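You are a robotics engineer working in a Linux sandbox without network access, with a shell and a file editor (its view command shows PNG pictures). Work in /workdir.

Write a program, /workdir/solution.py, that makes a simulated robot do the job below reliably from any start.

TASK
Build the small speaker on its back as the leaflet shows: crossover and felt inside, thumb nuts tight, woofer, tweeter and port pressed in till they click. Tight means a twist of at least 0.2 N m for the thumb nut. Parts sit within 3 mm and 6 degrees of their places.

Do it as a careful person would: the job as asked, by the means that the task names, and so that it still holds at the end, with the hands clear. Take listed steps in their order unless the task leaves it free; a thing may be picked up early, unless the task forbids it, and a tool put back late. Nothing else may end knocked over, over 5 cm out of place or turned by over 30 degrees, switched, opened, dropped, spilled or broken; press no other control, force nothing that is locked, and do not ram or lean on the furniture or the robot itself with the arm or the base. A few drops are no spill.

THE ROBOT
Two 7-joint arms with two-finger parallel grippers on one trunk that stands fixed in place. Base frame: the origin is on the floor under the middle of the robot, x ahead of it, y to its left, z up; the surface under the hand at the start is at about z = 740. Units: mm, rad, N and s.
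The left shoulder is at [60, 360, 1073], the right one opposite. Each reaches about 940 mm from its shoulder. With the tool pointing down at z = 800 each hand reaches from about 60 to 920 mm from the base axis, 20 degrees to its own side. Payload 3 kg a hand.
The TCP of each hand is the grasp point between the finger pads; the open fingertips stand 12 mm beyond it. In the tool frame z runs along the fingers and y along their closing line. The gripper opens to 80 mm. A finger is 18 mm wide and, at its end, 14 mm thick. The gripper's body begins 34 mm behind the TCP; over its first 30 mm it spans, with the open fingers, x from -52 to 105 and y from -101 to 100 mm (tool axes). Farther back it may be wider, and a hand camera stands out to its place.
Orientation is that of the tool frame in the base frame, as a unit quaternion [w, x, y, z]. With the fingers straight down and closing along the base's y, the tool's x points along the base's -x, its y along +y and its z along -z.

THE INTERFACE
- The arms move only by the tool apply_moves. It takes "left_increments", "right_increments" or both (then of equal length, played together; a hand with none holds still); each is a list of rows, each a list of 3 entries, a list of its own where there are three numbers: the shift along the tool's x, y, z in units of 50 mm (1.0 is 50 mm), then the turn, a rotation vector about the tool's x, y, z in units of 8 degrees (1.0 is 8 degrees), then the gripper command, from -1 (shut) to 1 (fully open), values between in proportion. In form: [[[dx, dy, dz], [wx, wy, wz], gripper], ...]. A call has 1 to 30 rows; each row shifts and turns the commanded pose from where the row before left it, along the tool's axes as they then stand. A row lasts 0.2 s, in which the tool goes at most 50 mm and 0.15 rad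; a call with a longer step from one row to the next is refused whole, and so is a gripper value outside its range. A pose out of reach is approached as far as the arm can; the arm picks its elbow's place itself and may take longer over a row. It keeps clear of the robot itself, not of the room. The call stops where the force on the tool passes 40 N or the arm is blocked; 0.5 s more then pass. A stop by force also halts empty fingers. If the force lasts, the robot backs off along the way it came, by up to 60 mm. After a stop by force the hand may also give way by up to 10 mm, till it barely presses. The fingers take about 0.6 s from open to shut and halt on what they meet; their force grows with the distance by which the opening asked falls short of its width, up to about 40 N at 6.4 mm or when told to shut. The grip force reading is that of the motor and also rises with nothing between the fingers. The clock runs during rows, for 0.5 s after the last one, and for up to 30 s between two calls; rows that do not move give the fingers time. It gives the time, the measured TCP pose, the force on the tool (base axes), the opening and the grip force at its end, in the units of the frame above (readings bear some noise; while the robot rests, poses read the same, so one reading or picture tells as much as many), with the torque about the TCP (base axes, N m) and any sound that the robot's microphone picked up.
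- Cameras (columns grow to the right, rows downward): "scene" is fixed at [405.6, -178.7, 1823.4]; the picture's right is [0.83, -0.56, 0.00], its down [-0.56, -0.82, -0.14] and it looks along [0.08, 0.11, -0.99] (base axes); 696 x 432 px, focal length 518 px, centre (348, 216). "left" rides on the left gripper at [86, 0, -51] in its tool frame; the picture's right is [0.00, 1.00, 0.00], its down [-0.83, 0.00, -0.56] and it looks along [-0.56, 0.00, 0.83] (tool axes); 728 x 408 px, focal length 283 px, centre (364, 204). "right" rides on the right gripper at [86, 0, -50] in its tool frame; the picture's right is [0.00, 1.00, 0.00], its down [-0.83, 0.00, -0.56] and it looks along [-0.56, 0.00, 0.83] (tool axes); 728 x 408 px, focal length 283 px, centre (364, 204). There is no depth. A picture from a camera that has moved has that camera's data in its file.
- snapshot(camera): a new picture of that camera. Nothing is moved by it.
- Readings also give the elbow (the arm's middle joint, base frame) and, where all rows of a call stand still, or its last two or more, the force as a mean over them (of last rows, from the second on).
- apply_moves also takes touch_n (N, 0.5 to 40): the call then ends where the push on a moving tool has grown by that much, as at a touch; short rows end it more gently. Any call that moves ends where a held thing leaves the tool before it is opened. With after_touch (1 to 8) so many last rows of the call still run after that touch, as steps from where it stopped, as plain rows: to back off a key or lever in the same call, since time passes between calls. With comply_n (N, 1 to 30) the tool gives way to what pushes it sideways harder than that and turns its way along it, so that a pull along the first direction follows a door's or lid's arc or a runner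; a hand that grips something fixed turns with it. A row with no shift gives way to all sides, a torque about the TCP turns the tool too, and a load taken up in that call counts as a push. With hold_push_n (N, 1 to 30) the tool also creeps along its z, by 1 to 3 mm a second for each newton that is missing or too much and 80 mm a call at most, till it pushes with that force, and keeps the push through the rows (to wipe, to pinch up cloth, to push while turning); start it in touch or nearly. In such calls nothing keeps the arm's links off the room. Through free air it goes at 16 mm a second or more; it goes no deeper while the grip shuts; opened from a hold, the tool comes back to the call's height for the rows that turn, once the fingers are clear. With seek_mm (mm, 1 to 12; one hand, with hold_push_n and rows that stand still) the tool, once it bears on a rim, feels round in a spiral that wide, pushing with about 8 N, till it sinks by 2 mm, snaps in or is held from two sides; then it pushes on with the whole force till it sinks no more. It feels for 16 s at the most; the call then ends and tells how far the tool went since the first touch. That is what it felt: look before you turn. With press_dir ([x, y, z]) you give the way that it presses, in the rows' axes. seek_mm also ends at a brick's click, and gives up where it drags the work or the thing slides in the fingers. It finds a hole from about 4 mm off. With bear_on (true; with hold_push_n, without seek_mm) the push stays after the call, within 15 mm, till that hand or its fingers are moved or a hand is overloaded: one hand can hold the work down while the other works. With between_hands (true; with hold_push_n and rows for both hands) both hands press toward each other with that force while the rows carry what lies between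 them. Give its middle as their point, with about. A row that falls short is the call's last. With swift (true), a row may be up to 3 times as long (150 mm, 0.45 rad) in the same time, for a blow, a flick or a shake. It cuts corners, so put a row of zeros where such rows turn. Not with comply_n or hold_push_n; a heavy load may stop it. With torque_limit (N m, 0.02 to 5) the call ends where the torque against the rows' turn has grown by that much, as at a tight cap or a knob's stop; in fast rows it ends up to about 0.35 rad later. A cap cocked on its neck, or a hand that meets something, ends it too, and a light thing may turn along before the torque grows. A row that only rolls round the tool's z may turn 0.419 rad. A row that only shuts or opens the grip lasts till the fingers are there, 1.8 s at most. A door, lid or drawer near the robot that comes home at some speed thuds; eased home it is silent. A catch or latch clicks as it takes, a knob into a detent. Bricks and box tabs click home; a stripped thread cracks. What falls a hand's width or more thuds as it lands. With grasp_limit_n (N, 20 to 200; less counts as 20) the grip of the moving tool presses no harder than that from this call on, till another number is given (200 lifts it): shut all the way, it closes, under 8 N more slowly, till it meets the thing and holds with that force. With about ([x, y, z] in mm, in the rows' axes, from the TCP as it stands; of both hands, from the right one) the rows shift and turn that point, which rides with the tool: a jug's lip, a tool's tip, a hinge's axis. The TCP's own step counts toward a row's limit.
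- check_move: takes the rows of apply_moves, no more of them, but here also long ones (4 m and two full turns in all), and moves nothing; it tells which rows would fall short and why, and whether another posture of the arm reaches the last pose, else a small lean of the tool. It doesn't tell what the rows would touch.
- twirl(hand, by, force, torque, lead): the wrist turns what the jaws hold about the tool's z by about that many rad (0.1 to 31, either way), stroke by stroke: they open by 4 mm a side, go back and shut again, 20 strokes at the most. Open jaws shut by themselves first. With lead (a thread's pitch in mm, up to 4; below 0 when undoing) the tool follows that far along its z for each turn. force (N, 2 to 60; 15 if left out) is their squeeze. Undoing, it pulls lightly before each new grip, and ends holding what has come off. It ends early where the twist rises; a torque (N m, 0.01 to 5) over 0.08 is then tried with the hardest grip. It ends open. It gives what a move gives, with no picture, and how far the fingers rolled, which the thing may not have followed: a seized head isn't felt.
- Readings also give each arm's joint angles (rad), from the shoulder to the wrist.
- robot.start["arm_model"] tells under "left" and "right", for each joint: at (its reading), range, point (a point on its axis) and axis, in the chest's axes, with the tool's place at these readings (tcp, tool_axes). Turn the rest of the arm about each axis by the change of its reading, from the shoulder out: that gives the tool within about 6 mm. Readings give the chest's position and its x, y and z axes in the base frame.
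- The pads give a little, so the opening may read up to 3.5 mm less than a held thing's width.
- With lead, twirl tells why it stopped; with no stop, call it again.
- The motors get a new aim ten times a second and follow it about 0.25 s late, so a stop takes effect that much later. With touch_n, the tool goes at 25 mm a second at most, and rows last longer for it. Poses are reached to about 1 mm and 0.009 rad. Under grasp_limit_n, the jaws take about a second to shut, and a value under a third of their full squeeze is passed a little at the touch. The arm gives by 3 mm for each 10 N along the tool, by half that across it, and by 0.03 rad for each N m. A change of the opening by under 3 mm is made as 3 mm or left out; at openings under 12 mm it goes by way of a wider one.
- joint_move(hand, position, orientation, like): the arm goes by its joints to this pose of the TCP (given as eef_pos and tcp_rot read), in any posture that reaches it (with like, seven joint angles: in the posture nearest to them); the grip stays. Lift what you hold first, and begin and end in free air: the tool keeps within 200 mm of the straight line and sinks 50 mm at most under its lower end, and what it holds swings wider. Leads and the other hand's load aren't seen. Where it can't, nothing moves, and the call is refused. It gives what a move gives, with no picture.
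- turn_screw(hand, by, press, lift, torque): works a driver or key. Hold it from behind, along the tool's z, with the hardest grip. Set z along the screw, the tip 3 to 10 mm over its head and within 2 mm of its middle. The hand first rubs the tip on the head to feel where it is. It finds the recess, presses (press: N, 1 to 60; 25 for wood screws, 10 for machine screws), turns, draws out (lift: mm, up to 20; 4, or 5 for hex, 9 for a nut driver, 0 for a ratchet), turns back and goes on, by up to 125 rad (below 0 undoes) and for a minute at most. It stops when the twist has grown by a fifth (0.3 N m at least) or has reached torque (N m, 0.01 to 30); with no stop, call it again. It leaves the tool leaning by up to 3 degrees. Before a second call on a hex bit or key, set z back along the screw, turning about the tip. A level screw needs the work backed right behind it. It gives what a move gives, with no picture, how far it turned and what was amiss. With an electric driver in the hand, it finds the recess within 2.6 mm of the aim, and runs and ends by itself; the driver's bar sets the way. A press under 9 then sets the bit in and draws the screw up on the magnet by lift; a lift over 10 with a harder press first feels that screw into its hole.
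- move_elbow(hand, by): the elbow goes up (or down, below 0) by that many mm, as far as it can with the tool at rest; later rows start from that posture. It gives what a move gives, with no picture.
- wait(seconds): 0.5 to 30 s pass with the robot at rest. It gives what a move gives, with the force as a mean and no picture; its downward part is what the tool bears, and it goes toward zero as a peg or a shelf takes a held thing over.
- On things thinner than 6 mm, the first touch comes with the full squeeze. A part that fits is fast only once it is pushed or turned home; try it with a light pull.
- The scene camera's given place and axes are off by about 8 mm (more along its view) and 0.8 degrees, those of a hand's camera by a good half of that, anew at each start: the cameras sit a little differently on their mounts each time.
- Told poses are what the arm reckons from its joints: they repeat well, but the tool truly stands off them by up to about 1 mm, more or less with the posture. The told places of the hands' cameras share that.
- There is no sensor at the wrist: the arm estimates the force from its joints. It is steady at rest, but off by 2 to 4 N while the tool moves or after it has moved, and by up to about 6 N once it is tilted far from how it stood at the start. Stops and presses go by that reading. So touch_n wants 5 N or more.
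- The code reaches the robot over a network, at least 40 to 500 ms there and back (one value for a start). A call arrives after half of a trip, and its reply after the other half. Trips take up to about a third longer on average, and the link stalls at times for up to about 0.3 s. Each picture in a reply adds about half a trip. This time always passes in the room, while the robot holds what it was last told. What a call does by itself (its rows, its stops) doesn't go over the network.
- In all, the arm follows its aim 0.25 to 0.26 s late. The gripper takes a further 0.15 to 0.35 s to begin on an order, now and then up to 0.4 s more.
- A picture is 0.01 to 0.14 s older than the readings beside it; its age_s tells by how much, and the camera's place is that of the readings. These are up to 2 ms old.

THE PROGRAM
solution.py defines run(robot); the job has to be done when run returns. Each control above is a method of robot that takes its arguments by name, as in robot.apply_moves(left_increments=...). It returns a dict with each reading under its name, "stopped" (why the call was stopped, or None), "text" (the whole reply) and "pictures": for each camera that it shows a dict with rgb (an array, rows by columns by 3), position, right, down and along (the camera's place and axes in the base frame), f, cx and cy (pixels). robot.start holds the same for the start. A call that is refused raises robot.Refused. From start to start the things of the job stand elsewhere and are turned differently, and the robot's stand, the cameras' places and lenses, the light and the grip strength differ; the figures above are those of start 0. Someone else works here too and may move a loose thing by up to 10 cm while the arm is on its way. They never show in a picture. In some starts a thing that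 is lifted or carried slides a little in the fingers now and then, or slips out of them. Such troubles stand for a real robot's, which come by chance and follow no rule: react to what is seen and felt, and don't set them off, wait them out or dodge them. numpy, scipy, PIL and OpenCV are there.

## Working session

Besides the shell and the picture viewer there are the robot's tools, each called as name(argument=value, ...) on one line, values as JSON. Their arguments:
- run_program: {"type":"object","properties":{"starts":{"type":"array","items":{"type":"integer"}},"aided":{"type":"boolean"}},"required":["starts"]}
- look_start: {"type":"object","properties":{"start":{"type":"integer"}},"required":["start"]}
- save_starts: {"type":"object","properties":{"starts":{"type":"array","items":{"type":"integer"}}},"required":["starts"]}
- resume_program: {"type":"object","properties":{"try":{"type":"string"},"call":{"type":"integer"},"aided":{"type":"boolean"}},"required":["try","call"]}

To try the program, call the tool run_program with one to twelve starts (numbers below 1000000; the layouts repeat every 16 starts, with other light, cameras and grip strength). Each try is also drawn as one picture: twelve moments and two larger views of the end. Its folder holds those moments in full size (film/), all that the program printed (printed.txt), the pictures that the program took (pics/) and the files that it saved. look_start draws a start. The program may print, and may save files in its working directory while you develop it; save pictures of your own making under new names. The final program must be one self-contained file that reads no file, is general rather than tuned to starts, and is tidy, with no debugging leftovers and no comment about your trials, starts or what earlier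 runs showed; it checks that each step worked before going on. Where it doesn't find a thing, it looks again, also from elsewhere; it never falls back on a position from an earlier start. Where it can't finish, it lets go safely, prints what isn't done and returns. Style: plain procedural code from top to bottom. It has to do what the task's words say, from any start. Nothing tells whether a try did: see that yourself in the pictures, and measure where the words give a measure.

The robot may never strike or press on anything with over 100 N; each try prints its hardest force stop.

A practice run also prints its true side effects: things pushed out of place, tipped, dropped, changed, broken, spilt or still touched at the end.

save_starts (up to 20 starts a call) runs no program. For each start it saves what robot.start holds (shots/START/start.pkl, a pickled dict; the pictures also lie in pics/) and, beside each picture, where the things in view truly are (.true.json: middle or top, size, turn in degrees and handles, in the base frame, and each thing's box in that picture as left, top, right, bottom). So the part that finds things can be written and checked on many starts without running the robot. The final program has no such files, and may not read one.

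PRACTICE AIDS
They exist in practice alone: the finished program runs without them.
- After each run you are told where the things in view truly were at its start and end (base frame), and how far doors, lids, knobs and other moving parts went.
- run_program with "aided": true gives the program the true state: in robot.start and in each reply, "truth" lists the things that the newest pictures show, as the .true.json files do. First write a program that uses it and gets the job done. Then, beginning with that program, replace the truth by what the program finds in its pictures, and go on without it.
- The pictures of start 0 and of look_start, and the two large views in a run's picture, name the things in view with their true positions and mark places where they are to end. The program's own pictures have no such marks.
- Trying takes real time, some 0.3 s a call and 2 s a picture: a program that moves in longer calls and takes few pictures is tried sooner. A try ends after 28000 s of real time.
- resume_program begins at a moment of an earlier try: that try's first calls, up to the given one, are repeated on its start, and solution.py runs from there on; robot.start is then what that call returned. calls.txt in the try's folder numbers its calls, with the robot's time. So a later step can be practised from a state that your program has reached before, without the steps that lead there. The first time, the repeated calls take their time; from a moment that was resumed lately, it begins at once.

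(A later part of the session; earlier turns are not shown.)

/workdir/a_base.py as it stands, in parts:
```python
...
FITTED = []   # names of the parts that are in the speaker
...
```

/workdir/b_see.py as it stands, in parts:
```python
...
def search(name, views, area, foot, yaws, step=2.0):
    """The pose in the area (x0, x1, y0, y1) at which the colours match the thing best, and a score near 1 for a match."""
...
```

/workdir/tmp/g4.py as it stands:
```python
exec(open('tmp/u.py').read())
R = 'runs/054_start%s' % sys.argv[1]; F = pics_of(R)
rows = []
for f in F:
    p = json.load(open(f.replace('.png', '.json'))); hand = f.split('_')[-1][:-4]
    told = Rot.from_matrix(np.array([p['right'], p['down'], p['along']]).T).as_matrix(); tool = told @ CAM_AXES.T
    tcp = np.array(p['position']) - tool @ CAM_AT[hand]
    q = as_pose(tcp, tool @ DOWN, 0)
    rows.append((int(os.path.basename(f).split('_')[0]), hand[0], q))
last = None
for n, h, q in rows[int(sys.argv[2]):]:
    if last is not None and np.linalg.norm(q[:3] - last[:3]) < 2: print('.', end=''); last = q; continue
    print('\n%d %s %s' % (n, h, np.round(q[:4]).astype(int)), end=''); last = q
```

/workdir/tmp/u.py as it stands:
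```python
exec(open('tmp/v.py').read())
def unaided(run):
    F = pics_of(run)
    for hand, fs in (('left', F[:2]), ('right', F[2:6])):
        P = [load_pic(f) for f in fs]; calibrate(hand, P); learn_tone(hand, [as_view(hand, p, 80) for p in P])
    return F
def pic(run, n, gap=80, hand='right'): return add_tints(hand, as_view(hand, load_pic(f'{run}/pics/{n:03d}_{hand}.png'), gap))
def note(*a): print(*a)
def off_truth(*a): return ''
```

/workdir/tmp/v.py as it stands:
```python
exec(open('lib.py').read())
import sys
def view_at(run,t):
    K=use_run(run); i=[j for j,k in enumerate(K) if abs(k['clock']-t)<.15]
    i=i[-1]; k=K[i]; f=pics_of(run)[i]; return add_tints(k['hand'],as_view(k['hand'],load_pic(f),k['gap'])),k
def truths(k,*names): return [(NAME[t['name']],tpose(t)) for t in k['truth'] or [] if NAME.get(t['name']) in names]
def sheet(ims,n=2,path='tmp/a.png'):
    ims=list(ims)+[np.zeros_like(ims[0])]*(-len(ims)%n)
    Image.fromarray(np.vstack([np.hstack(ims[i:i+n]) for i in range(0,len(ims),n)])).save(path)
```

View /workdir/tmp/a.png

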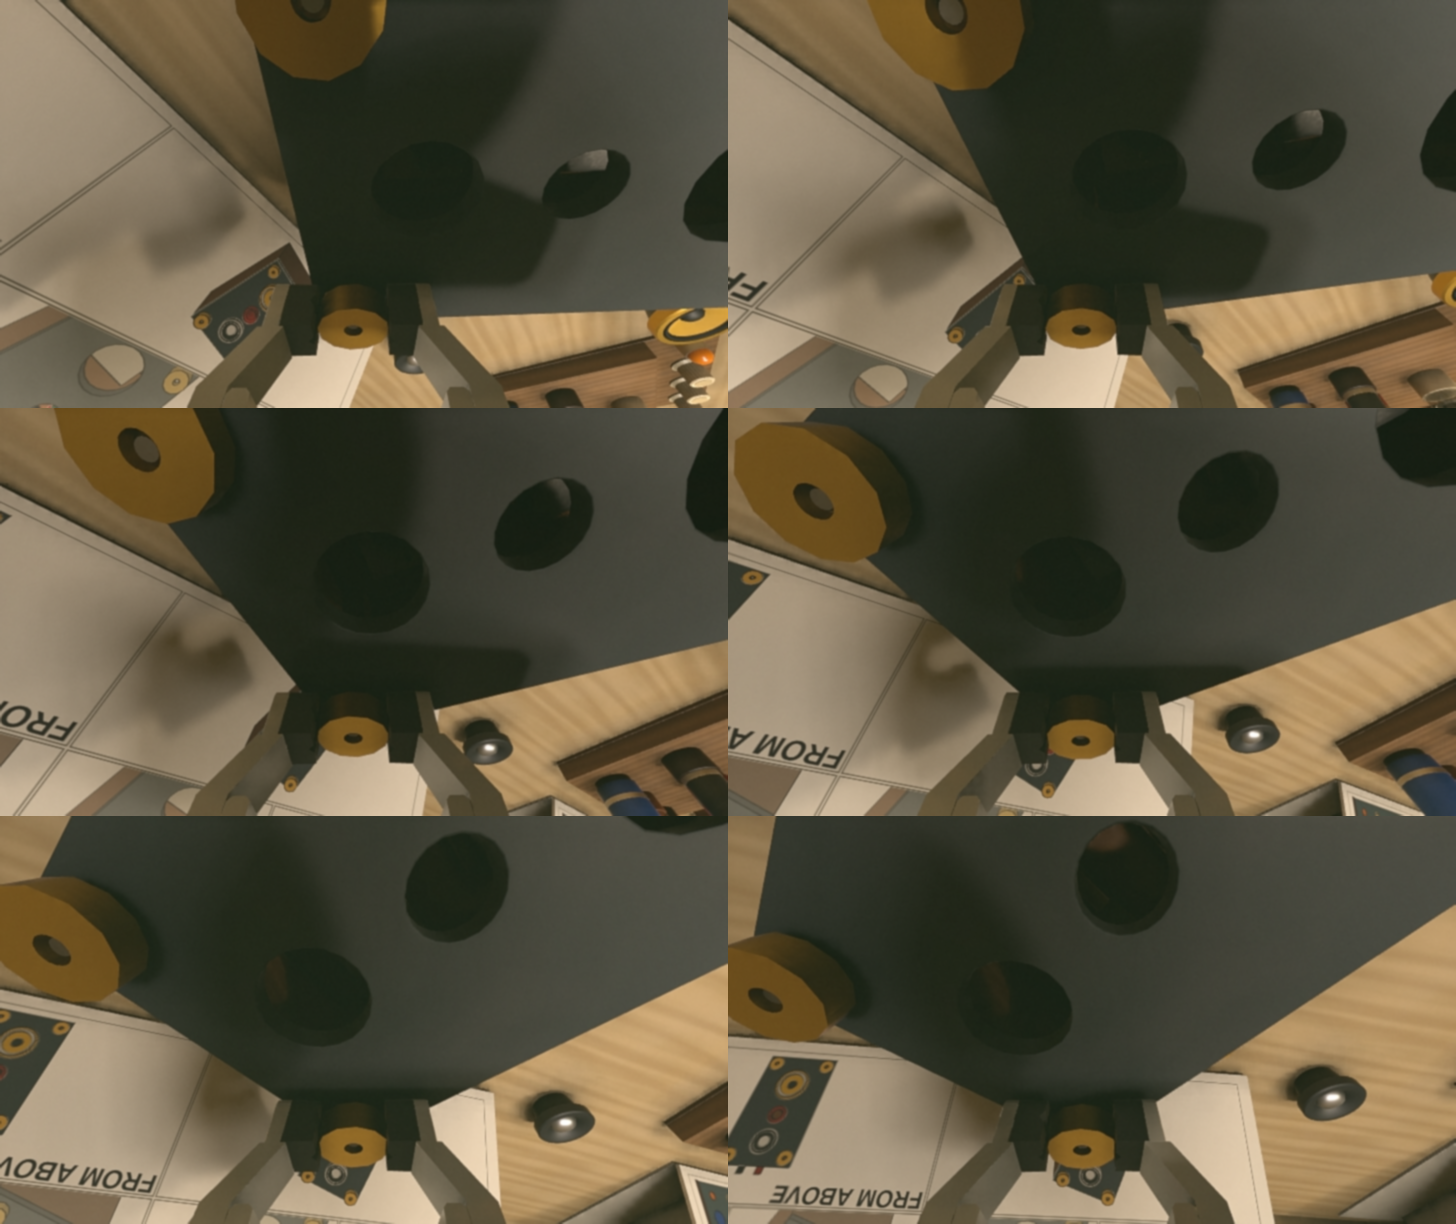

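```bash
cd /workdir && cat > tmp/g7.py <<'EOF'
import re, glob, numpy as np
np.set_printoptions(precision=2, suppress=True, linewidth=170)
def vec(s): return np.array(s.split(), float)
S = {'port': 12.2, 'woofer': -44, 'tweeter': 58}
res = {k: [] for k in S}
for f in sorted(glob.glob('runs/03[2-8]_*/log.txt') + glob.glob('runs/04*/log.txt') + glob.glob('runs/05*/log.txt')):
    L = open(f).read().split('\n')
    for i, l in enumerate(L):
        m = re.search(r'in hand (port|woofer|tweeter) \[(.*?)\].*err \[(.*?)\]', l)
        if not m: continue
        m2 = re.search(r'find baffle \[(.*?)\].*err \[(.*?)\]', L[i + 1])
        if not m2: continue
        m3 = [re.search(r'set in (\S+) (\S+)', k) for k in L[i + 2:i + 8]]; m3 = [k for k in m3 if k]
        if not m3: continue
        h = vec(re.search(r'right \[(.*?)\]', L[i - 1]).group(1)) if 'pic' in L[i - 1] else None
        if h is None: continue
        b, be, pe = vec(m2.group(1)), vec(m2.group(2)), vec(m.group(3))
        a = np.radians(b[3]); ly = np.array([-np.sin(a), np.cos(a)]); lx = np.array([np.cos(a), np.sin(a)])
        hole = be[:2] - np.radians(be[3]) * S[m.group(1)] * lx
        t = np.radians(h[3]); ax = np.array([[np.cos(t), np.sin(t)], [-np.sin(t), np.cos(t)]])
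        res[m.group(1)].append(np.r_[ax @ pe[:2], ax @ hole, ax @ (hole - pe[:2]), float(m3[0].group(2)), ly @ ax[0]])
for k, v in res.items():
    v = np.array(v); print(k, len(v), 'part err(f,l) hole err(f,l) aim(f,l) touch dir\n mean', v.mean(0), '\n sd', v.std(0))
    print(v[v[:, 6] > 4]); print(' touch', np.percentile(v[:, 6], [5, 50, 90])); print('worst ok', v[v[:, 6] < 4][np.argsort(-np.hypot(*v[v[:, 6] < 4][:, 4:6].T))[:6]])
EOF
python tmp/g7.py
```

```text
port 41 part err(f,l) hole err(f,l) aim(f,l) touch dir
 mean [-0.53  0.28 -0.14  0.22  0.38 -0.06  2.1   0.66] 
 sd [0.6  0.53 0.54 0.54 0.61 0.52 4.2  0.75]
[[ 0.18 -0.26  0.66  0.6   0.49  0.86  6.4   1.  ]
 [-0.97  0.18  0.08  0.45  1.05  0.27 28.1   1.  ]]
 touch [0.9 1.4 1.8]
worst ok [[-1.34  0.74  0.18  0.53  1.51 -0.21  1.2   1.  ]
 [-1.47  0.11 -0.06 -0.4   1.41 -0.5   1.6  -1.  ]
 [-1.16  1.08  0.29  1.43  1.44  0.36  2.    1.  ]
 [ 0.53 -1.64  1.06 -0.36  0.53  1.28  1.    1.  ]
 [-1.09  0.42  0.14 -0.03  1.22 -0.45  1.5   1.  ]
 [-1.25  0.52 -0.44 -0.38  0.82 -0.91  1.7   1.  ]]
woofer 40 part err(f,l) hole err(f,l) aim(f,l) touch dir
 mean [-0.58  0.23 -0.03  0.34  0.54  0.1   2.19  0.65] 
 sd [0.61 0.48 0.59 0.46 0.64 0.43 1.95 0.76]
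[[-1.36  0.46  0.19  0.35  1.55 -0.11  7.1   1.  ]
 [-0.58 -0.17  0.74  0.55  1.32  0.71  5.6   1.  ]
 [-0.82 -0.01 -0.39  0.7   0.43  0.7   6.5   1.  ]
 [-0.16  0.28  1.04  0.13  1.2  -0.15  7.3   1.  ]
 [-1.12  0.23  0.19  0.52  1.3   0.29  7.2   1.  ]
 [-0.68 -0.15  0.48  0.08  1.16  0.23  6.7  -1.  ]]
 touch [1.   1.45 6.52]
worst ok [[-2.11  0.6  -0.41  0.15  1.7  -0.45  1.4   1.  ]
 [-1.5  -0.06  0.1   0.56  1.6   0.63  1.1   1.  ]
 [-1.53  0.62 -0.09 -0.13  1.45 -0.75  2.1   1.  ]
 [ 0.89  0.19 -0.57  0.77 -1.45  0.58  0.6  -1.  ]
 [-1.02  0.23  0.12  0.8   1.14  0.58  1.   -1.  ]
 [-0.41  0.39  0.7   0.48  1.11  0.09  1.3   1.  ]]
tweeter 42 part err(f,l) hole err(f,l) aim(f,l) touch dir
 mean [-0.64  0.03  0.06  0.15  0.7   0.12  2.74  0.67] 
 sd [0.88 0.52 0.67 0.49 0.83 0.59 3.82 0.75]
[[-2.53 -0.78  0.12  0.21  2.65  0.99 15.6   1.  ]
 [-1.1   0.22  0.41  0.18  1.5  -0.04  4.8   1.  ]
 [-0.5  -0.19  0.31  0.28  0.81  0.48  6.2   1.  ]
 [-2.22  0.42  0.11  0.49  2.32  0.08 15.7   1.  ]
 [-0.4  -0.    1.4   0.72  1.8   0.72  7.    1.  ]
 [-1.95  0.6   0.39  0.56  2.34 -0.03 16.    1.  ]]
 touch [0.9  1.4  6.06]
worst ok [[-0.23  0.59  1.7  -0.01  1.94 -0.6   1.4   1.  ]
 [-1.02 -0.5   0.73 -0.57  1.75 -0.06  1.8  -1.  ]
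 [-1.75 -0.76 -0.55  0.48  1.2   1.23  1.5   1.  ]
 [-1.21 -0.    0.34 -0.71  1.55 -0.7   1.4  -1.  ]
 [-1.92  0.26 -0.29  0.08  1.63 -0.18  1.6   1.  ]
 [-1.09 -0.59 -0.39  0.72  0.69  1.32  1.7   1.  ]]
```

```bash
cd /workdir && cat > tmp/g8.py <<'EOF'
import re, glob, numpy as np
np.set_printoptions(precision=2, suppress=True, linewidth=170)
def vec(s): return np.array(s.replace(',', ' ').split(), float)
STUDS = [(47, 83), (-47, -83), (-47, 83), (47, -83)]
res = {}
for f in sorted(glob.glob('runs/03[2-8]_*/log.txt') + glob.glob('runs/04*/log.txt') + glob.glob('runs/05*/log.txt')):
    L = open(f).read().split('\n'); step = ''
    for i, l in enumerate(L):
        if 'STEP' in l: step = l.split('STEP')[1].strip()
        m = re.search(r'in hand (nut|crossover|baffle) \[(.*?)\].*err \[(.*?)\]', l)
        if not m: continue
        m2 = re.search(r'find (?:baffle|cabinet) \[(.*?)\] from guess \[(.*?)\].*err \[(.*?)\]', L[i + 1])
        if not m2: continue
        m3 = [re.search(r'set in (\S+) (\S+)', k) for k in L[i + 2:i + 8]]; m3 = [k for k in m3 if k]
        if not m3 or 'pic' not in L[i - 1]: continue
        h = vec(re.search(r'right \[(.*?)\]', L[i - 1]).group(1))
        b, be, pe = vec(m2.group(1)), vec(m2.group(3)), vec(m.group(3))
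        a = np.radians(b[3]); ly = np.array([-np.sin(a), np.cos(a)]); lx = np.array([np.cos(a), np.sin(a)])
        s = STUDS[int(step[-1]) - 1] if m.group(1) == 'nut' else (0, 46) if m.group(1) == 'crossover' else (0, 0)
        hole = be[:2] + np.radians(be[3]) * (-s[1] * lx + s[0] * ly); corr = np.zeros(2); mt = 0
        if m.group(1) == 'nut':
            m4 = re.search(r'stud \[(.*?)\] (\S+)', L[i + 2]); mt = float(m4.group(2))
            if mt > 0.35: corr = vec(m4.group(1))[:2]
        t = np.radians(h[3]); ax = np.array([[np.cos(t), np.sin(t)], [-np.sin(t), np.cos(t)]])
        res.setdefault(m.group(1), []).append(np.r_[ax @ pe[:2], ax @ hole, ax @ corr, ax @ (hole + corr - pe[:2]), float(m3[0].group(2)), mt, np.hypot(*vec(m2.group(2))[:2]), vec(m2.group(2))[3]])
for k, v in res.items():
    v = np.array(v); print(k, len(v), 'part err(f,l) hole err(f,l) corr aim(f,l) touch match guessoff\n mean', v.mean(0), '\n sd', v.std(0))
    print(v[v[:, 8] > 3]); print(' touch', np.percentile(v[:, 8], [5, 50, 90])); print('worst ok\n', v[v[:, 8] < 3][np.argsort(-np.hypot(*v[v[:, 8] < 3][:, 6:8].T))[:6]])
EOF
python tmp/g8.py
```

```text
crossover 51 part err(f,l) hole err(f,l) corr aim(f,l) touch match guessoff
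 mean [0.01 0.22 0.22 0.32 0.   0.   0.21 0.1  2.08 0.   0.84 0.11] 
 sd [ 0.69  0.43  0.6   0.46  0.    0.    0.81  0.41 11.24  0.    0.54  0.17]
[[-1.41 -0.   -1.69  0.68  0.    0.   -0.28  0.68  9.4   0.    0.86  1.1 ]
 [-1.49 -0.63  0.45  0.4   0.    0.    1.94  1.03 10.8   0.    1.9   0.  ]
 [ 0.02  0.51  1.43  0.67  0.    0.    1.41  0.16  5.1   0.    1.58  0.  ]
 [-0.6   0.3   0.58  0.2   0.    0.    1.18 -0.1  80.2   0.    0.41  0.2 ]]
 touch [-0.3  0.   0.5]
worst ok
 [[-0.99 -0.52  0.36  0.7   0.    0.    1.35  1.22  0.2   0.    1.3   0.2 ]
 [-0.06  0.5   1.48  0.23  0.    0.    1.54 -0.27  0.    0.    1.91  0.1 ]
 [-1.25 -0.53  0.21 -0.5   0.    0.    1.46  0.04  0.1   0.    2.33  0.1 ]
 [-0.54  0.22  0.84  0.5   0.    0.    1.38  0.28  0.4   0.    1.35  0.  ]
 [-0.11  0.09  0.92  0.9   0.    0.    1.02  0.8   0.    0.    1.71 -0.1 ]
 [-0.09  0.9   1.2   1.08  0.    0.    1.29  0.19  0.5   0.    0.45  0.2 ]]
baffle 41 part err(f,l) hole err(f,l) corr aim(f,l) touch match guessoff
 mean [-0.12  0.34  0.36  0.19  0.    0.    0.47 -0.15  4.13  0.    0.99  0.05] 
 sd [0.58 0.7  0.7  0.79 0.   0.   0.6  0.83 8.07 0.   0.53 0.2 ]
[[-0.35  0.98  0.53  1.43  0.    0.    0.88  0.45 18.8   0.    2.19 -0.1 ]
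 [-0.07  1.    0.73 -0.45  0.    0.    0.8  -1.45 21.4   0.    1.14  0.2 ]
 [ 0.2   0.5   0.59  1.01  0.    0.    0.4   0.5  20.4   0.    0.92 -0.2 ]
 [ 0.19  0.99  0.83  1.43  0.    0.    0.64  0.44 20.6   0.    1.03  0.1 ]
 [ 0.37  0.45  0.38  0.55  0.    0.    0.01  0.1  20.7   0.    0.36  0.6 ]
 [-0.35 -1.45  0.88  0.2   0.    0.    1.23  1.64 21.5   0.    1.39 -0.1 ]
 [ 0.1   0.1  -0.31 -0.8   0.    0.   -0.41 -0.9   3.4   0.    0.41 -0.1 ]
 [-0.71  0.38  0.16  1.41  0.    0.    0.87  1.02 20.3   0.    2.02  0.  ]
 [-0.37  0.77  0.96 -0.62  0.    0.    1.33 -1.39 20.    0.    0.45  0.2 ]]
 touch [-0.3  0.1 20.4]
worst ok
 [[-1.18 -0.29  0.99  0.18  0.    0.    2.17  0.47  1.2   0.    1.    0.2 ]
 [ 0.03  1.2   0.83 -0.55  0.    0.    0.8  -1.76  0.1   0.    1.    0.  ]
 [-0.59 -0.41 -1.07 -2.02  0.    0.   -0.48 -1.61 -0.3   0.    0.89 -0.  ]
 [ 0.37  1.31  1.3   0.03  0.    0.    0.93 -1.28  0.1   0.    1.84 -0.2 ]
 [-0.2   0.11  1.11  0.36  0.    0.    1.31  0.25 -0.1   0.    0.89 -0.  ]
 [-1.43  0.28 -1.62 -1.04  0.    0.   -0.19 -1.32  0.36  0.    0.63  0.1 ]]
nut 145 part err(f,l) hole err(f,l) corr aim(f,l) touch match guessoff
 mean [-0.11  0.31 -0.08  0.26  0.04 -0.21  0.07 -0.26  0.56  0.7   1.44 -0.53] 
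 sd [0.83 0.44 0.82 0.63 0.74 0.66 1.09 0.71 2.04 0.09 1.22 1.08]
[[ 0.78  0.37  0.83  0.27  0.56 -0.3   0.61 -0.41  6.1   0.59  1.22 -1.1 ]
 [ 0.71  0.59  2.3   1.61  0.83 -1.06  2.41 -0.03  6.3   0.59  0.92 -0.1 ]
 [ 0.25  0.26 -0.84 -0.36  2.31  0.41  1.21 -0.22  5.1   0.46  1.82 -1.8 ]
 [-0.23 -0.16  0.29  0.18  0.93 -1.08  1.45 -0.74  6.    0.68  0.64 -0.1 ]
 [-0.43 -0.13  0.08  0.29  1.8   0.39  2.31  0.81  5.5   0.64  0.63  1.1 ]
 [-1.    0.08 -0.35 -0.04  0.74  0.17  1.4   0.06  6.    0.62  0.9  -0.2 ]
 [-0.52  0.5  -0.09  0.09  0.12  0.08  0.54 -0.33  6.1   0.57  1.89  1.1 ]
 [-0.08  0.72 -0.82 -0.45  1.71  0.51  0.97 -0.67  5.6   0.6   0.   -0.5 ]
 [ 0.    0.    0.35  0.48  1.05 -0.39  1.4   0.09  6.1   0.57  0.81 -0.2 ]
 [ 0.05 -0.31  0.21 -0.74  0.47  0.93  0.64  0.51  6.1   0.71  0.92 -0.  ]
 [-3.13 -0.46  0.76  0.26  0.27  0.36  4.15  1.09  8.3   0.64  1.33  0.1 ]
 [-0.03 -0.2  -1.06  0.36  1.28 -0.23  0.26  0.33  5.1   0.56  7.29  4.1 ]
 [ 1.37  0.27 -2.52  0.22  0.28  0.46 -3.6   0.41  4.7   0.55  1.26 -1.4 ]
 [ 1.49  0.96 -0.3  -0.23  0.81 -0.04 -0.98 -1.23  4.8   0.83  1.14  0.3 ]
 [-1.09 -0.42 -2.22 -1.4  -1.36  2.07 -2.5   1.08  5.6   0.57  1.49  0.1 ]
 [-0.56 -0.31 -0.65 -0.54  0.38  0.44  0.3   0.21  5.3   0.74  1.99  1.  ]
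 [-0.41  0.58  0.47  0.37  0.08 -0.12  0.96 -0.32  6.4   0.6   0.61 -0.3 ]
 [-1.    0.08  0.9   0.06 -1.11  1.21  0.79  1.19  5.8   0.76  2.4   0.1 ]]
 touch [-0.6 -0.1  5.1]
worst ok
 [[ 1.38  0.37  0.11  0.26 -1.03 -0.63 -2.29 -0.74 -0.5   0.64  0.58 -0.8 ]
 [ 1.05  0.22 -0.6   0.37 -0.71 -0.59 -2.37 -0.44 -0.1   0.67  0.67  0.3 ]
 [-0.63 -0.09  0.19  0.12  1.56 -0.38  2.37 -0.16  0.2   0.62  0.89  0.  ]
 [-1.08  0.19  0.41 -0.31  0.87  0.35  2.36 -0.15  0.3   0.55  3.57 -1.4 ]
 [ 0.09  1.1   1.26  0.6   1.12  0.01  2.28 -0.5  -0.4   0.64  0.72  0.4 ]
 [-0.24  0.96  0.66 -0.35  0.75 -0.34  1.65 -1.64 -0.4   0.79  0.82  0.1 ]]
```

```bash
cd /workdir && python tmp/g4.py 339 0 | awk 'NF' | awk '$1>=340 && $1<=440'; cat > tmp/g9.py <<'EOF'
exec(open('tmp/u.py').read())
R = 'runs/054_start339'; unaided(R)
FITTED[:] = ['crossover', 'felt', 'baffle', 'nut']
vs = [pic(R, n, 80) for n in (373, 375, 378)]
for z in (740, 818, 827):
    print(z, search('nut', vs, (720, 800, -260, -180), z, [0], 2))
sheet([np.clip(v['image'], 0, 255).astype(np.uint8) for v in vs + [pic(R, 371)]], 2)
EOF
python tmp/g9.py
```

```text
347 r [ 758 -222  884  100]
354 l [ 400  130 1041    0]
356 l [ 720  129 1040    0]
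361 r [ 469 -330 1040    0]
364 r [ 449  -60 1040    0]
366 r [ 719  -60 1040    0]
368 r [ 720 -319 1039    0]
371 r [ 660 -133  960  -18]
373 r [ 785 -159  904  -53]
375 r [ 769 -190  905   -2]
378 r [ 783 -221  905   48]
383 l [ 400  130 1040    0]
385 l [ 720  130 1040    0]
390 r [ 470 -330 1039    0]
393 r [ 449  -60 1040    0]
395 r [ 720  -60 1040    0]
397 r [ 719 -319 1039    0]
399 r [ 663 -135  960  -15]
401 r [ 780 -168  906  -38]
403 r [ 773 -202  905   13]
406 r [ 793 -230  904   62]
412 l [ 400  130 1041    0]
414 l [ 720  131 1041    0]
419 r [ 469 -330 1041    0]
422 r [ 449  -60 1040    0]
424 r [ 720  -60 1040    0]
426 r [ 720 -320 1040    0]
428 r [ 662 -136  959  -15]
430 r [ 776 -176  905  -23]
432 r [ 778 -211  905   28]
436 r [ 806 -232  905   77]
740 (array([ 784., -192.,  740.,    0.,    0.,    0.]), np.float32(0.18076877))
818 (array([ 766., -224.,  818.,    0.,    0.,    0.]), np.float32(0.75041354))
827 (array([ 762., -222.,  827.,    0.,    0.,    0.]), np.float32(0.8541899))
```

View /workdir/tmp/a.png

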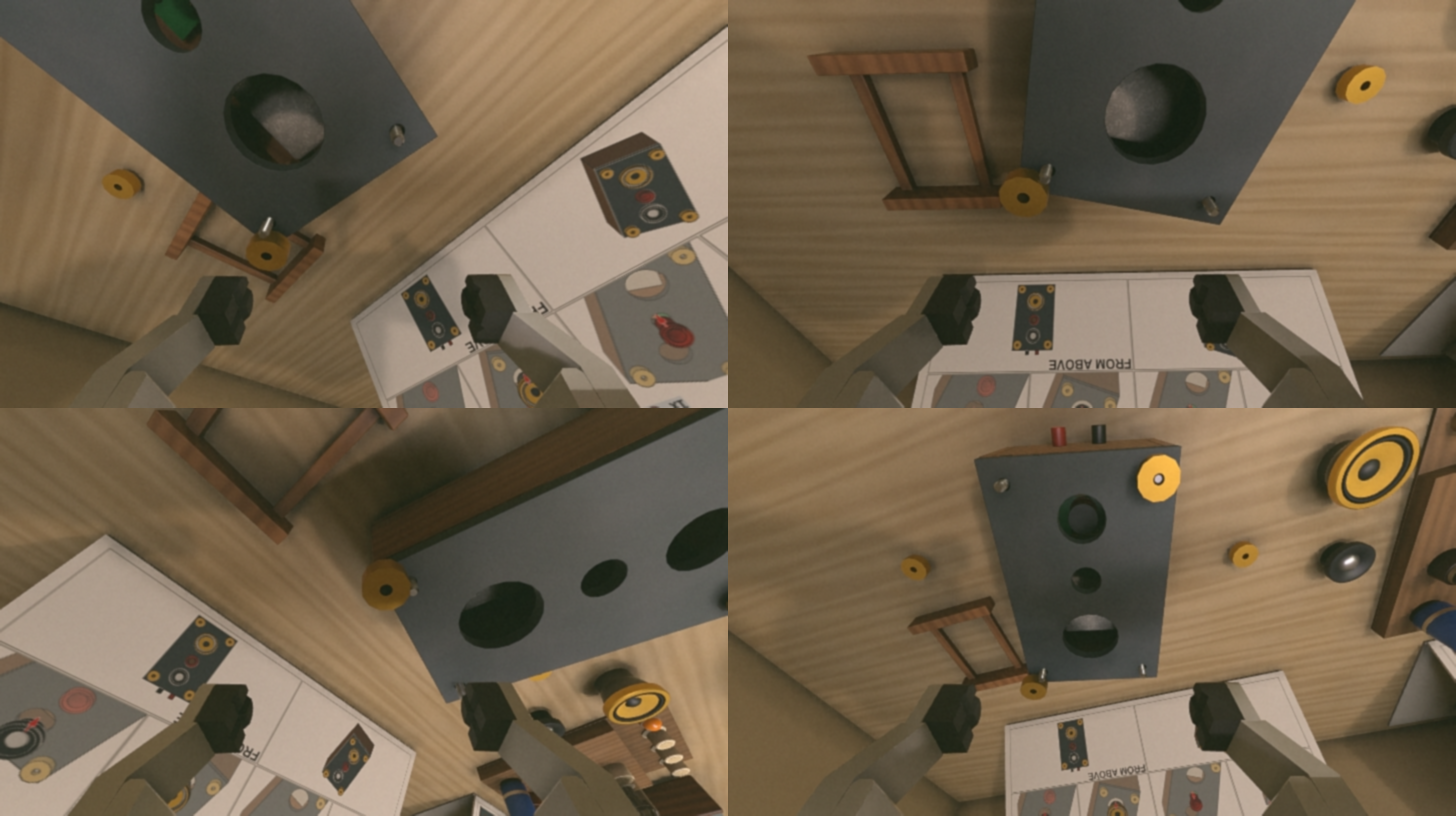

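```bash
cd /workdir && for f in a_base b_see c_plan d_work; do cp $f.py tmp/${f}_054.py; done && cat tmp/ed.py && cat c_plan.py | sed -n 1,257p
```

```text
def sub(f,a,b):
    s=open(f).read(); assert s.count(a)==1,(f,a,s.count(a)); open(f,'w').write(s.replace(a,b))
# ---------------------------------------------------------------- planning

def named(*names):
    return [t for t in THINGS if t['name'] in names]


def without(thing, things):
    return [t for t in things if t is not thing]


def small_parts():
    return named('crossover', 'felt', 'nut', 'port', 'woofer', 'tweeter')


def big_things():
    return named('cabinet', 'speaker', 'baffle', 'rest', 'rack', 'leaflet')


def speaker():
    """The cabinet, which goes by the name of speaker once it is closed."""
    return named('cabinet', 'speaker')[0]


def on_speaker(point, yaw=0):
    """A pose given in the cabinet's frame."""
    return pose(place(speaker()['x'], point), speaker()['x'][3] + yaw)


def gap_to(thing, points):
    """Level distance of points from a thing."""
    local = (points[..., :3] - thing['x'][:3]) @ turn([0, 0, thing['x'][3]])
    return np.min([outside(s[:5], local) for s in SOLIDS[thing['name']][:2]], 0)


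def in_cabinet(x):
    return gap_to(speaker(), x) < -8 and x[2] < TABLE + 50


def distance_field(things, centre, half):
    """Signed distances from the things, in 3 mm cells over a square of the table."""
    origin = np.r_[centre[:2] - half, TABLE]
    heights = np.full((int(half / 1.5) + 1,) * 2, -99, np.float32)
    tops = [top - origin for t in things for top in footprint(t['name'], t['x'])]
    for top in sorted(tops, key=lambda points: points[0, 2]):
        cv2.fillPoly(heights, [(top[:, 1::-1] / 3 * 16).round().astype(np.int32)], top[0, 2], shift=4)
    layers = []
    for z in range(0, 291, 3):
        solid = (heights > z).astype(np.uint8)
        level = cv2.distanceTransform(1 - solid, cv2.DIST_L2, 3) - cv2.distanceTransform(solid, cv2.DIST_L2, 3)
        level = 3 * np.clip(level, -30, 30) + 1.5 * solid
        layers.append(np.where(solid, np.maximum(level, z - heights), np.minimum(level - 1, z - heights)))
    return np.dstack(layers), origin


def forearm_points(hand, poses):
    """The middles of balls, 50 mm in radius, that fill the forearm's end. It bulges toward the other arm,
    but where the fingers point along the forearm the bulge may swing round, and is taken to hang down."""
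    z, joint = axes(poses)[..., 2], wrist(poses)
    along = unit((joint - SHOULDER[hand]) * [1, 1, 0])
    for _ in range(3):
        out = unit(along - z * (along * z).sum(1, keepdims=True))
        arm = joint - 88 * out - SHOULDER[hand]
        length = np.linalg.norm(arm, axis=1, keepdims=True)
        pitch = np.arcsin(arm[:, 2:] / length) - np.arccos(np.minimum((length ** 2 + 47600) / (786 * length), 1)) - 0.21
        along = unit(arm * [1, 1, 0]) * np.cos(pitch) + [0, 0, 1] * np.sin(pitch)
    in_line = ramp((along * z).sum(1, keepdims=True), 0.9, 0.96)
    bulge = unit(np.cross(z, out) * (1 if hand == 'left' else -1) + 2 * in_line * unit(z * z[:, 2:] - [0, 0, 1]))
    return np.stack([SHOULDER[hand] + arm + bulge * aside - along * back for aside, back in ((0, 0), (45, 0), (85, 0), (65, 80))], 1)


def clearance(field, hand, poses, gap):
    """How far hand and forearm stay from the things at each pose, and all but the fingers from the table."""
    distances, origin = field

    def distance(points):
        cells = np.clip((points - origin) / 3 + 0.5, 0, np.subtract(distances.shape, 1)).astype(int)
        return distances[cells[..., 0], cells[..., 1], cells[..., 2]].min(1)

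    fingers, body = (poses[:, None, :3] + points @ axes(poses).transpose(0, 2, 1) for points in hand_points(gap))
    forearm = forearm_points(hand, poses)
    return np.min([distance(fingers), distance(body), distance(forearm) - 55, forearm[..., 2].min(1) - TABLE - 55,
                   2 * (body[..., 2].min(1) - TABLE - 3)], 0)


def stretch(hand, q):
    """The distance from the shoulder to the wrist, and how far the hand is rolled."""
    arm = ((q[..., :3] - SHOULDER[hand])[..., None] * axes(q)).sum(-2) - [0, 0, 207]
    rough = q[..., 3] - bearing(hand, q)
    return (np.hypot(arm[..., 2], np.hypot(arm[..., 0], arm[..., 1]) - 88),
            rough + wrap(np.degrees(np.arctan2(-arm[..., 1], -arm[..., 0])) - rough))


def within_reach(hand, q):
    """The pose q, shifted as far as the arm's reach and the wall call for."""
    back = pose(5 * unit((SHOULDER[hand] - wrist(q)) * [1, 1, 0]))
    while stretch(hand, q)[0] > 705:
        q = q + back
    while stretch(hand, q)[0] < 215:
        q = q - back
    return q + pose([0, max(0, 10 - wall_room(q)), 0])


def strain(hand, q):
    """A cost for poses near the arm's limits, over 50 beyond them.
    The arm also has to stay off the parked hand, and the right one off the wall."""
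    length, rolled = stretch(hand, q)
    if hand == 'left':
        beyond = np.maximum(-204 - rolled, rolled - 112)
    else:
        beyond = np.max([-112 - rolled, q[..., 3] - np.minimum(115, 250 + q[..., 1] / 2), -wall_room(q)], 0)
    arm = np.linspace((wrist(q) + SHOULDER[hand]) / 2, wrist(q), 4)
    across = 165 - abs(wrist(q)[..., 1] - SHOULDER[other(hand)][1])
    beyond = np.max([beyond, across, length - 715, 210 - apart(arm, np.array(PARK[other(hand)])).min(0)], 0)
    cramped = np.maximum(300 + 5 * np.minimum(tilt(q), 40) - length, 0)
    return np.maximum(length - 698, 0) / 4 + cramped / 5 + abs(rolled) / 100 + (beyond > 0) * (50 + beyond)


def worth_of(room):
    return np.minimum(2 * room, 4 + 0.6 * np.minimum(room, 12))


def fitting_grasp(thing, things):
    """The best upright grasp by the right hand from which the part can be fitted: worth, hand, pose, clearance."""
    name, x = thing['name'], thing['x']
    height, _, gap, _ = GRIPS[name]
    yaws = x[3] + 90 + np.arange(-720, 720, 90 if name == 'crossover' else 180) if name in PERIOD else np.arange(-120, 120, 5)
    poses = np.array([pose(x[:3] + [0, 0, height], yaw) for yaw in yaws])
    room = clearance(distance_field(without(thing, things), x, 180), 'right', poses, gap)
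    worth = worth_of(room) - strain('right', poses)
    return worth.max(), 'right', poses[worth.argmax()], room[worth.argmax()]


def by_board(thing):
    """A toppled crossover is taken by the edges of its board, across its level side."""
    return thing['name'] == 'crossover' and tilt(thing['x']) > 50


def level_side(x):
    """Which of a thing's x and y axes lies more nearly level."""
    return abs(attitude(x)[2, :2]).argmin()


def opening(thing):
    return (80, 58)[level_side(thing['x'])] if by_board(thing) else GRIPS[thing['name']][2]


def slanted_poses(thing, choices):
    """Grasps for choices of yaw, lean ahead, lean aside and shift off the middle, and a cost for each.
    The choices tell how the hand stands once the part is turned upright."""
    name, x = thing['name'], thing['x']
    yaw, lean, cant, shift = choices.T
    ahead = np.c_[np.cos(np.radians(yaw)), np.sin(np.radians(yaw))]
    poses = np.c_[ahead * shift[:, None], np.zeros(len(yaw)), yaw, ahead * lean[:, None] + ahead[:, ::-1] * [-1, 1] * cant[:, None]]
    waist = SOLIDS[name][0][6] / 2 if thing.get('cramped') or by_board(thing) else GRIPS[name][1]
    poses = carried(poses, np.zeros(6), np.r_[place(x, (0, 0, waist)), 0, x[4:] - righted(thing)[4:]])
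    tools = axes(poses)
    poses[:, :3] -= tools[:, :, 2] * (4 + tilt(poses)[:, None] / 16)
    lowest = poses[:, 2] + (tools[:, 2] @ hand_points(opening(thing))[0].T).min(1)
    lift = np.maximum(0, corners(name, x)[:, 2].min() + 2.5 - lowest)
    poses[:, 2] = np.maximum(poses[:, 2] + lift, (TABLE + 49) * in_cabinet(x))
    askew = abs(wrap(yaw - x[3], 90)) if name == 'felt' else 0
    if by_board(thing):
        askew = 2 * np.degrees(np.arccos(np.minimum(abs(tools[:, :, 1] @ attitude(x)[:, level_side(x)]), 1)))
    return poses, np.maximum(abs(lean), tilt(poses)) / 10 + abs(cant) / 4 + abs(shift) / 12 + lift / 3 + np.maximum(lift - 8, 0) + askew / 6 + 50 * (askew > 20)


def any_grasp(thing, things):
    """The best grasp by either hand at any slant, to put a part somewhere handier: worth, hand, pose, clearance."""
    field = distance_field(without(thing, things), thing['x'], 330)
    gap, shift = opening(thing), 22 * (thing['name'] == 'felt')
    back, forth = (52, 24) if tilt(thing['x']) > 20 else (60, 28)
    best = []
    for hand in SHOULDER:
        def cost(choices):
            poses, costs = slanted_poses(thing, choices)
            costs = costs + strain(hand, poses) + 500
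            likely = np.argsort(costs)[:max(60, (costs < 550).sum())][:2000]
            costs[likely] -= worth_of(clearance(field, hand, poses[likely], gap)) + 500
            return costs

        choice = cheapest(cost, [-245, -back, -12, -shift], [120, forth, 12, shift], 4000)[None]
        poses = slanted_poses(thing, choice)[0]
        best.append((-cost(choice)[0], hand, poses[0], clearance(field, hand, poses, gap)[0]))
    return max(best, key=lambda grasp: grasp[0])


def righted(thing):
    """A part's pose on the table when it has been turned upright as far as one grasp can, or not at all if it lies cramped."""
    x = thing['x']
    angle = 0 if thing.get('cramped') else 76 if tilt(x) > 125 else 68
    x = np.r_[x[:4], x[4:] * max(0, 1 - angle / max(tilt(x), 1))]
    return at_height(x, x[2] + TABLE - corners(thing['name'], x)[:, 2].min())


def free_spot(thing, hand, grasp, things):
    """The hand's pose that sets a part down in the clear, off the table's edge and within the right hand's reach.
    A part that lay cramped is also turned so that the next grasp can stand it up."""
    spots = grid(400, 720, -400, 170, TABLE, 15).reshape(-1, 3)
    space = np.min([gap_to(t, spots) - 40 * (t['name'] in ('cabinet', 'speaker', 'rack', 'leaflet')) for t in things], 0)
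    space = np.minimum(space, spots[:, 0] - 355)
    fitting = np.c_[spots + [0, 0, 20], np.zeros((len(spots), 3))]
    base = np.minimum(space, 75) - apart(spots, thing['x']) / 25 - np.maximum(abs(stretch('right', fitting)[0] - 525) - 145, 0)
    field = distance_field(things, np.array([560, -110]), 450)
    grasp = carried(grasp, thing['x'], righted(thing))
    best = []
    for angle in range(-90, 91, 15):
        poses = carried(grasp, pose([*thing['x'][:2], TABLE]), np.c_[spots, np.tile([angle, 0, 0], (len(spots), 1))])
        worth = base - 5 * strain(hand, poses) - abs(angle) / 30
        likely = np.argsort(-worth)[:100]
        worth = worth[likely] + 4 * np.minimum(clearance(field, hand, poses[likely], opening(thing)), 14)
        q = poses[likely[worth.argmax()]]
        ease = any_grasp(dict(name=thing['name'], x=carried(thing['x'], grasp, q)), things)[0] if thing.get('cramped') else 0
        best.append((worth.max() + 3 * ease, q))
    return max(best, key=lambda spot: spot[0])[1]


def way_round(hand, start, end):
    """The poses through which to carry a part so that it passes over the speaker as little as can be."""
    x = speaker()['x']
    level = ((end[:3] - x[:3]) @ attitude(x))[1]
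    stops = [place(x, (side, along, 0)) for side in (105, -105) for along in (140, level, -140)]
    stops = [q for q in (np.r_[stop[:2], end[2:]] for stop in stops) if strain(hand, q) < 50]

    def cost(way):
        legs = zip([start, *way], [*way, end])
        return sum(15 + apart(a, b) * (1 + 12 * np.mean(gap_to(speaker(), np.linspace(a, b, 40)) < 20)) for a, b in legs)

    return [*min((way for n in range(4) for way in permutations(stops, n)), key=cost), end]


def sweep(cabinet, goal):
    return [dict(name='cabinet', x=x) for x in np.linspace(cabinet['x'], goal, 5)]


def cabinet_goal():
    """Where the cabinet should stand, so that its studs are in reach and no part is stuck behind it,
    and the parts that are in the way of that."""
    cabinet = speaker()
    fixed = without(cabinet, big_things())
    stuck = [t for t in small_parts() if fitting_grasp(t, big_things())[0] < 4 and any_grasp(t, big_things())[3] < 5]
    options = []
    for back, aside in [(0, 0)] + [(back, aside) for back in range(25, 176, 25) for aside in (0, -30, 30)]:
        goal = cabinet['x'] + pose([-back, aside, 0])
        way = sweep(cabinet, goal)
        studs = np.array([pose(place(goal, (*s, 100))) for s in STUDS])
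        bumps = back and any(gap_to(t, place(w['x'], contour(BOX, 0)[0])).min() < 8 for t in fixed for w in way)
        in_way = [t for t in small_parts() if back and min(gap_to(w, t['x']) for w in way) < min(65, gap_to(cabinet, t['x']) - 5)]
        cost = back / 40 + abs(aside) / 40 + 2 * len(in_way) + 3 * (back > 0) + max(0, stretch('right', studs)[0].max() - 690)
        options.append((cost + 500 * bumps + 30 * sum(any(t is s for s in stuck) for t in in_way), goal, in_way))
    best = (np.inf,)
    for cost, goal, in_way in sorted(options, key=lambda option: option[0])[:10]:
        if cost < best[0]:
            cost += sum(25 for t in stuck if any_grasp(t, fixed + [dict(name='cabinet', x=goal)])[3] < 5)
            best = min(best, (cost, goal, in_way), key=lambda option: option[0])
    return best[1:]
```

```bash
cd /workdir && cat >> tmp/g8.py <<'EOF'
v = np.array(res['nut']); t = v[:, 8] > 3
print('-----'); print('cov f', np.cov(v[:, [0, 2, 4]].T)); print('cov l', np.cov(v[:, [1, 3, 5]].T))
for w in (0, .25, .5, .75, 1): print(w, (v[:, 2:4] + w * v[:, 4:6] - v[:, :2]).std(0), (v[:, 2:4] + w * v[:, 4:6] - v[:, :2]).mean(0))
print('touch mean', v[t].mean(0)); print('no touch', v[~t].mean(0))
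for lo, hi in ((-9, -.6), (-.6, -.2), (-.2, .2), (.2, .6), (.6, 9)):
    k = (v[:, 4] > lo) & (v[:, 4] <= hi); print(lo, hi, k.sum(), t[k].sum())
EOF
python tmp/g8.py | sed -n '/-----/,$p'
```

```text
-----
cov f [[ 0.7   0.18  0.09]
 [ 0.18  0.68 -0.09]
 [ 0.09 -0.09  0.55]]
cov l [[ 0.19  0.08 -0.06]
 [ 0.08  0.4  -0.24]
 [-0.06 -0.24  0.44]]
0 [1.   0.64] [ 0.02 -0.05]
0.25 [0.97 0.6 ] [ 0.03 -0.1 ]
0.5 [0.98 0.59] [ 0.04 -0.15]
0.75 [1.02 0.63] [ 0.06 -0.21]
1 [1.09 0.71] [ 0.07 -0.26]
touch mean [-0.21  0.13 -0.15  0.02  0.62  0.21  0.68  0.1   5.83  0.63  1.52  0.12]
no touch [-0.09  0.34 -0.07  0.3  -0.04 -0.27 -0.02 -0.31 -0.19  0.71  1.43 -0.62]
-9 -0.6 26 2
-0.6 -0.2 23 0
-0.2 0.2 38 2
0.2 0.6 27 5
0.6 9 31 9
```

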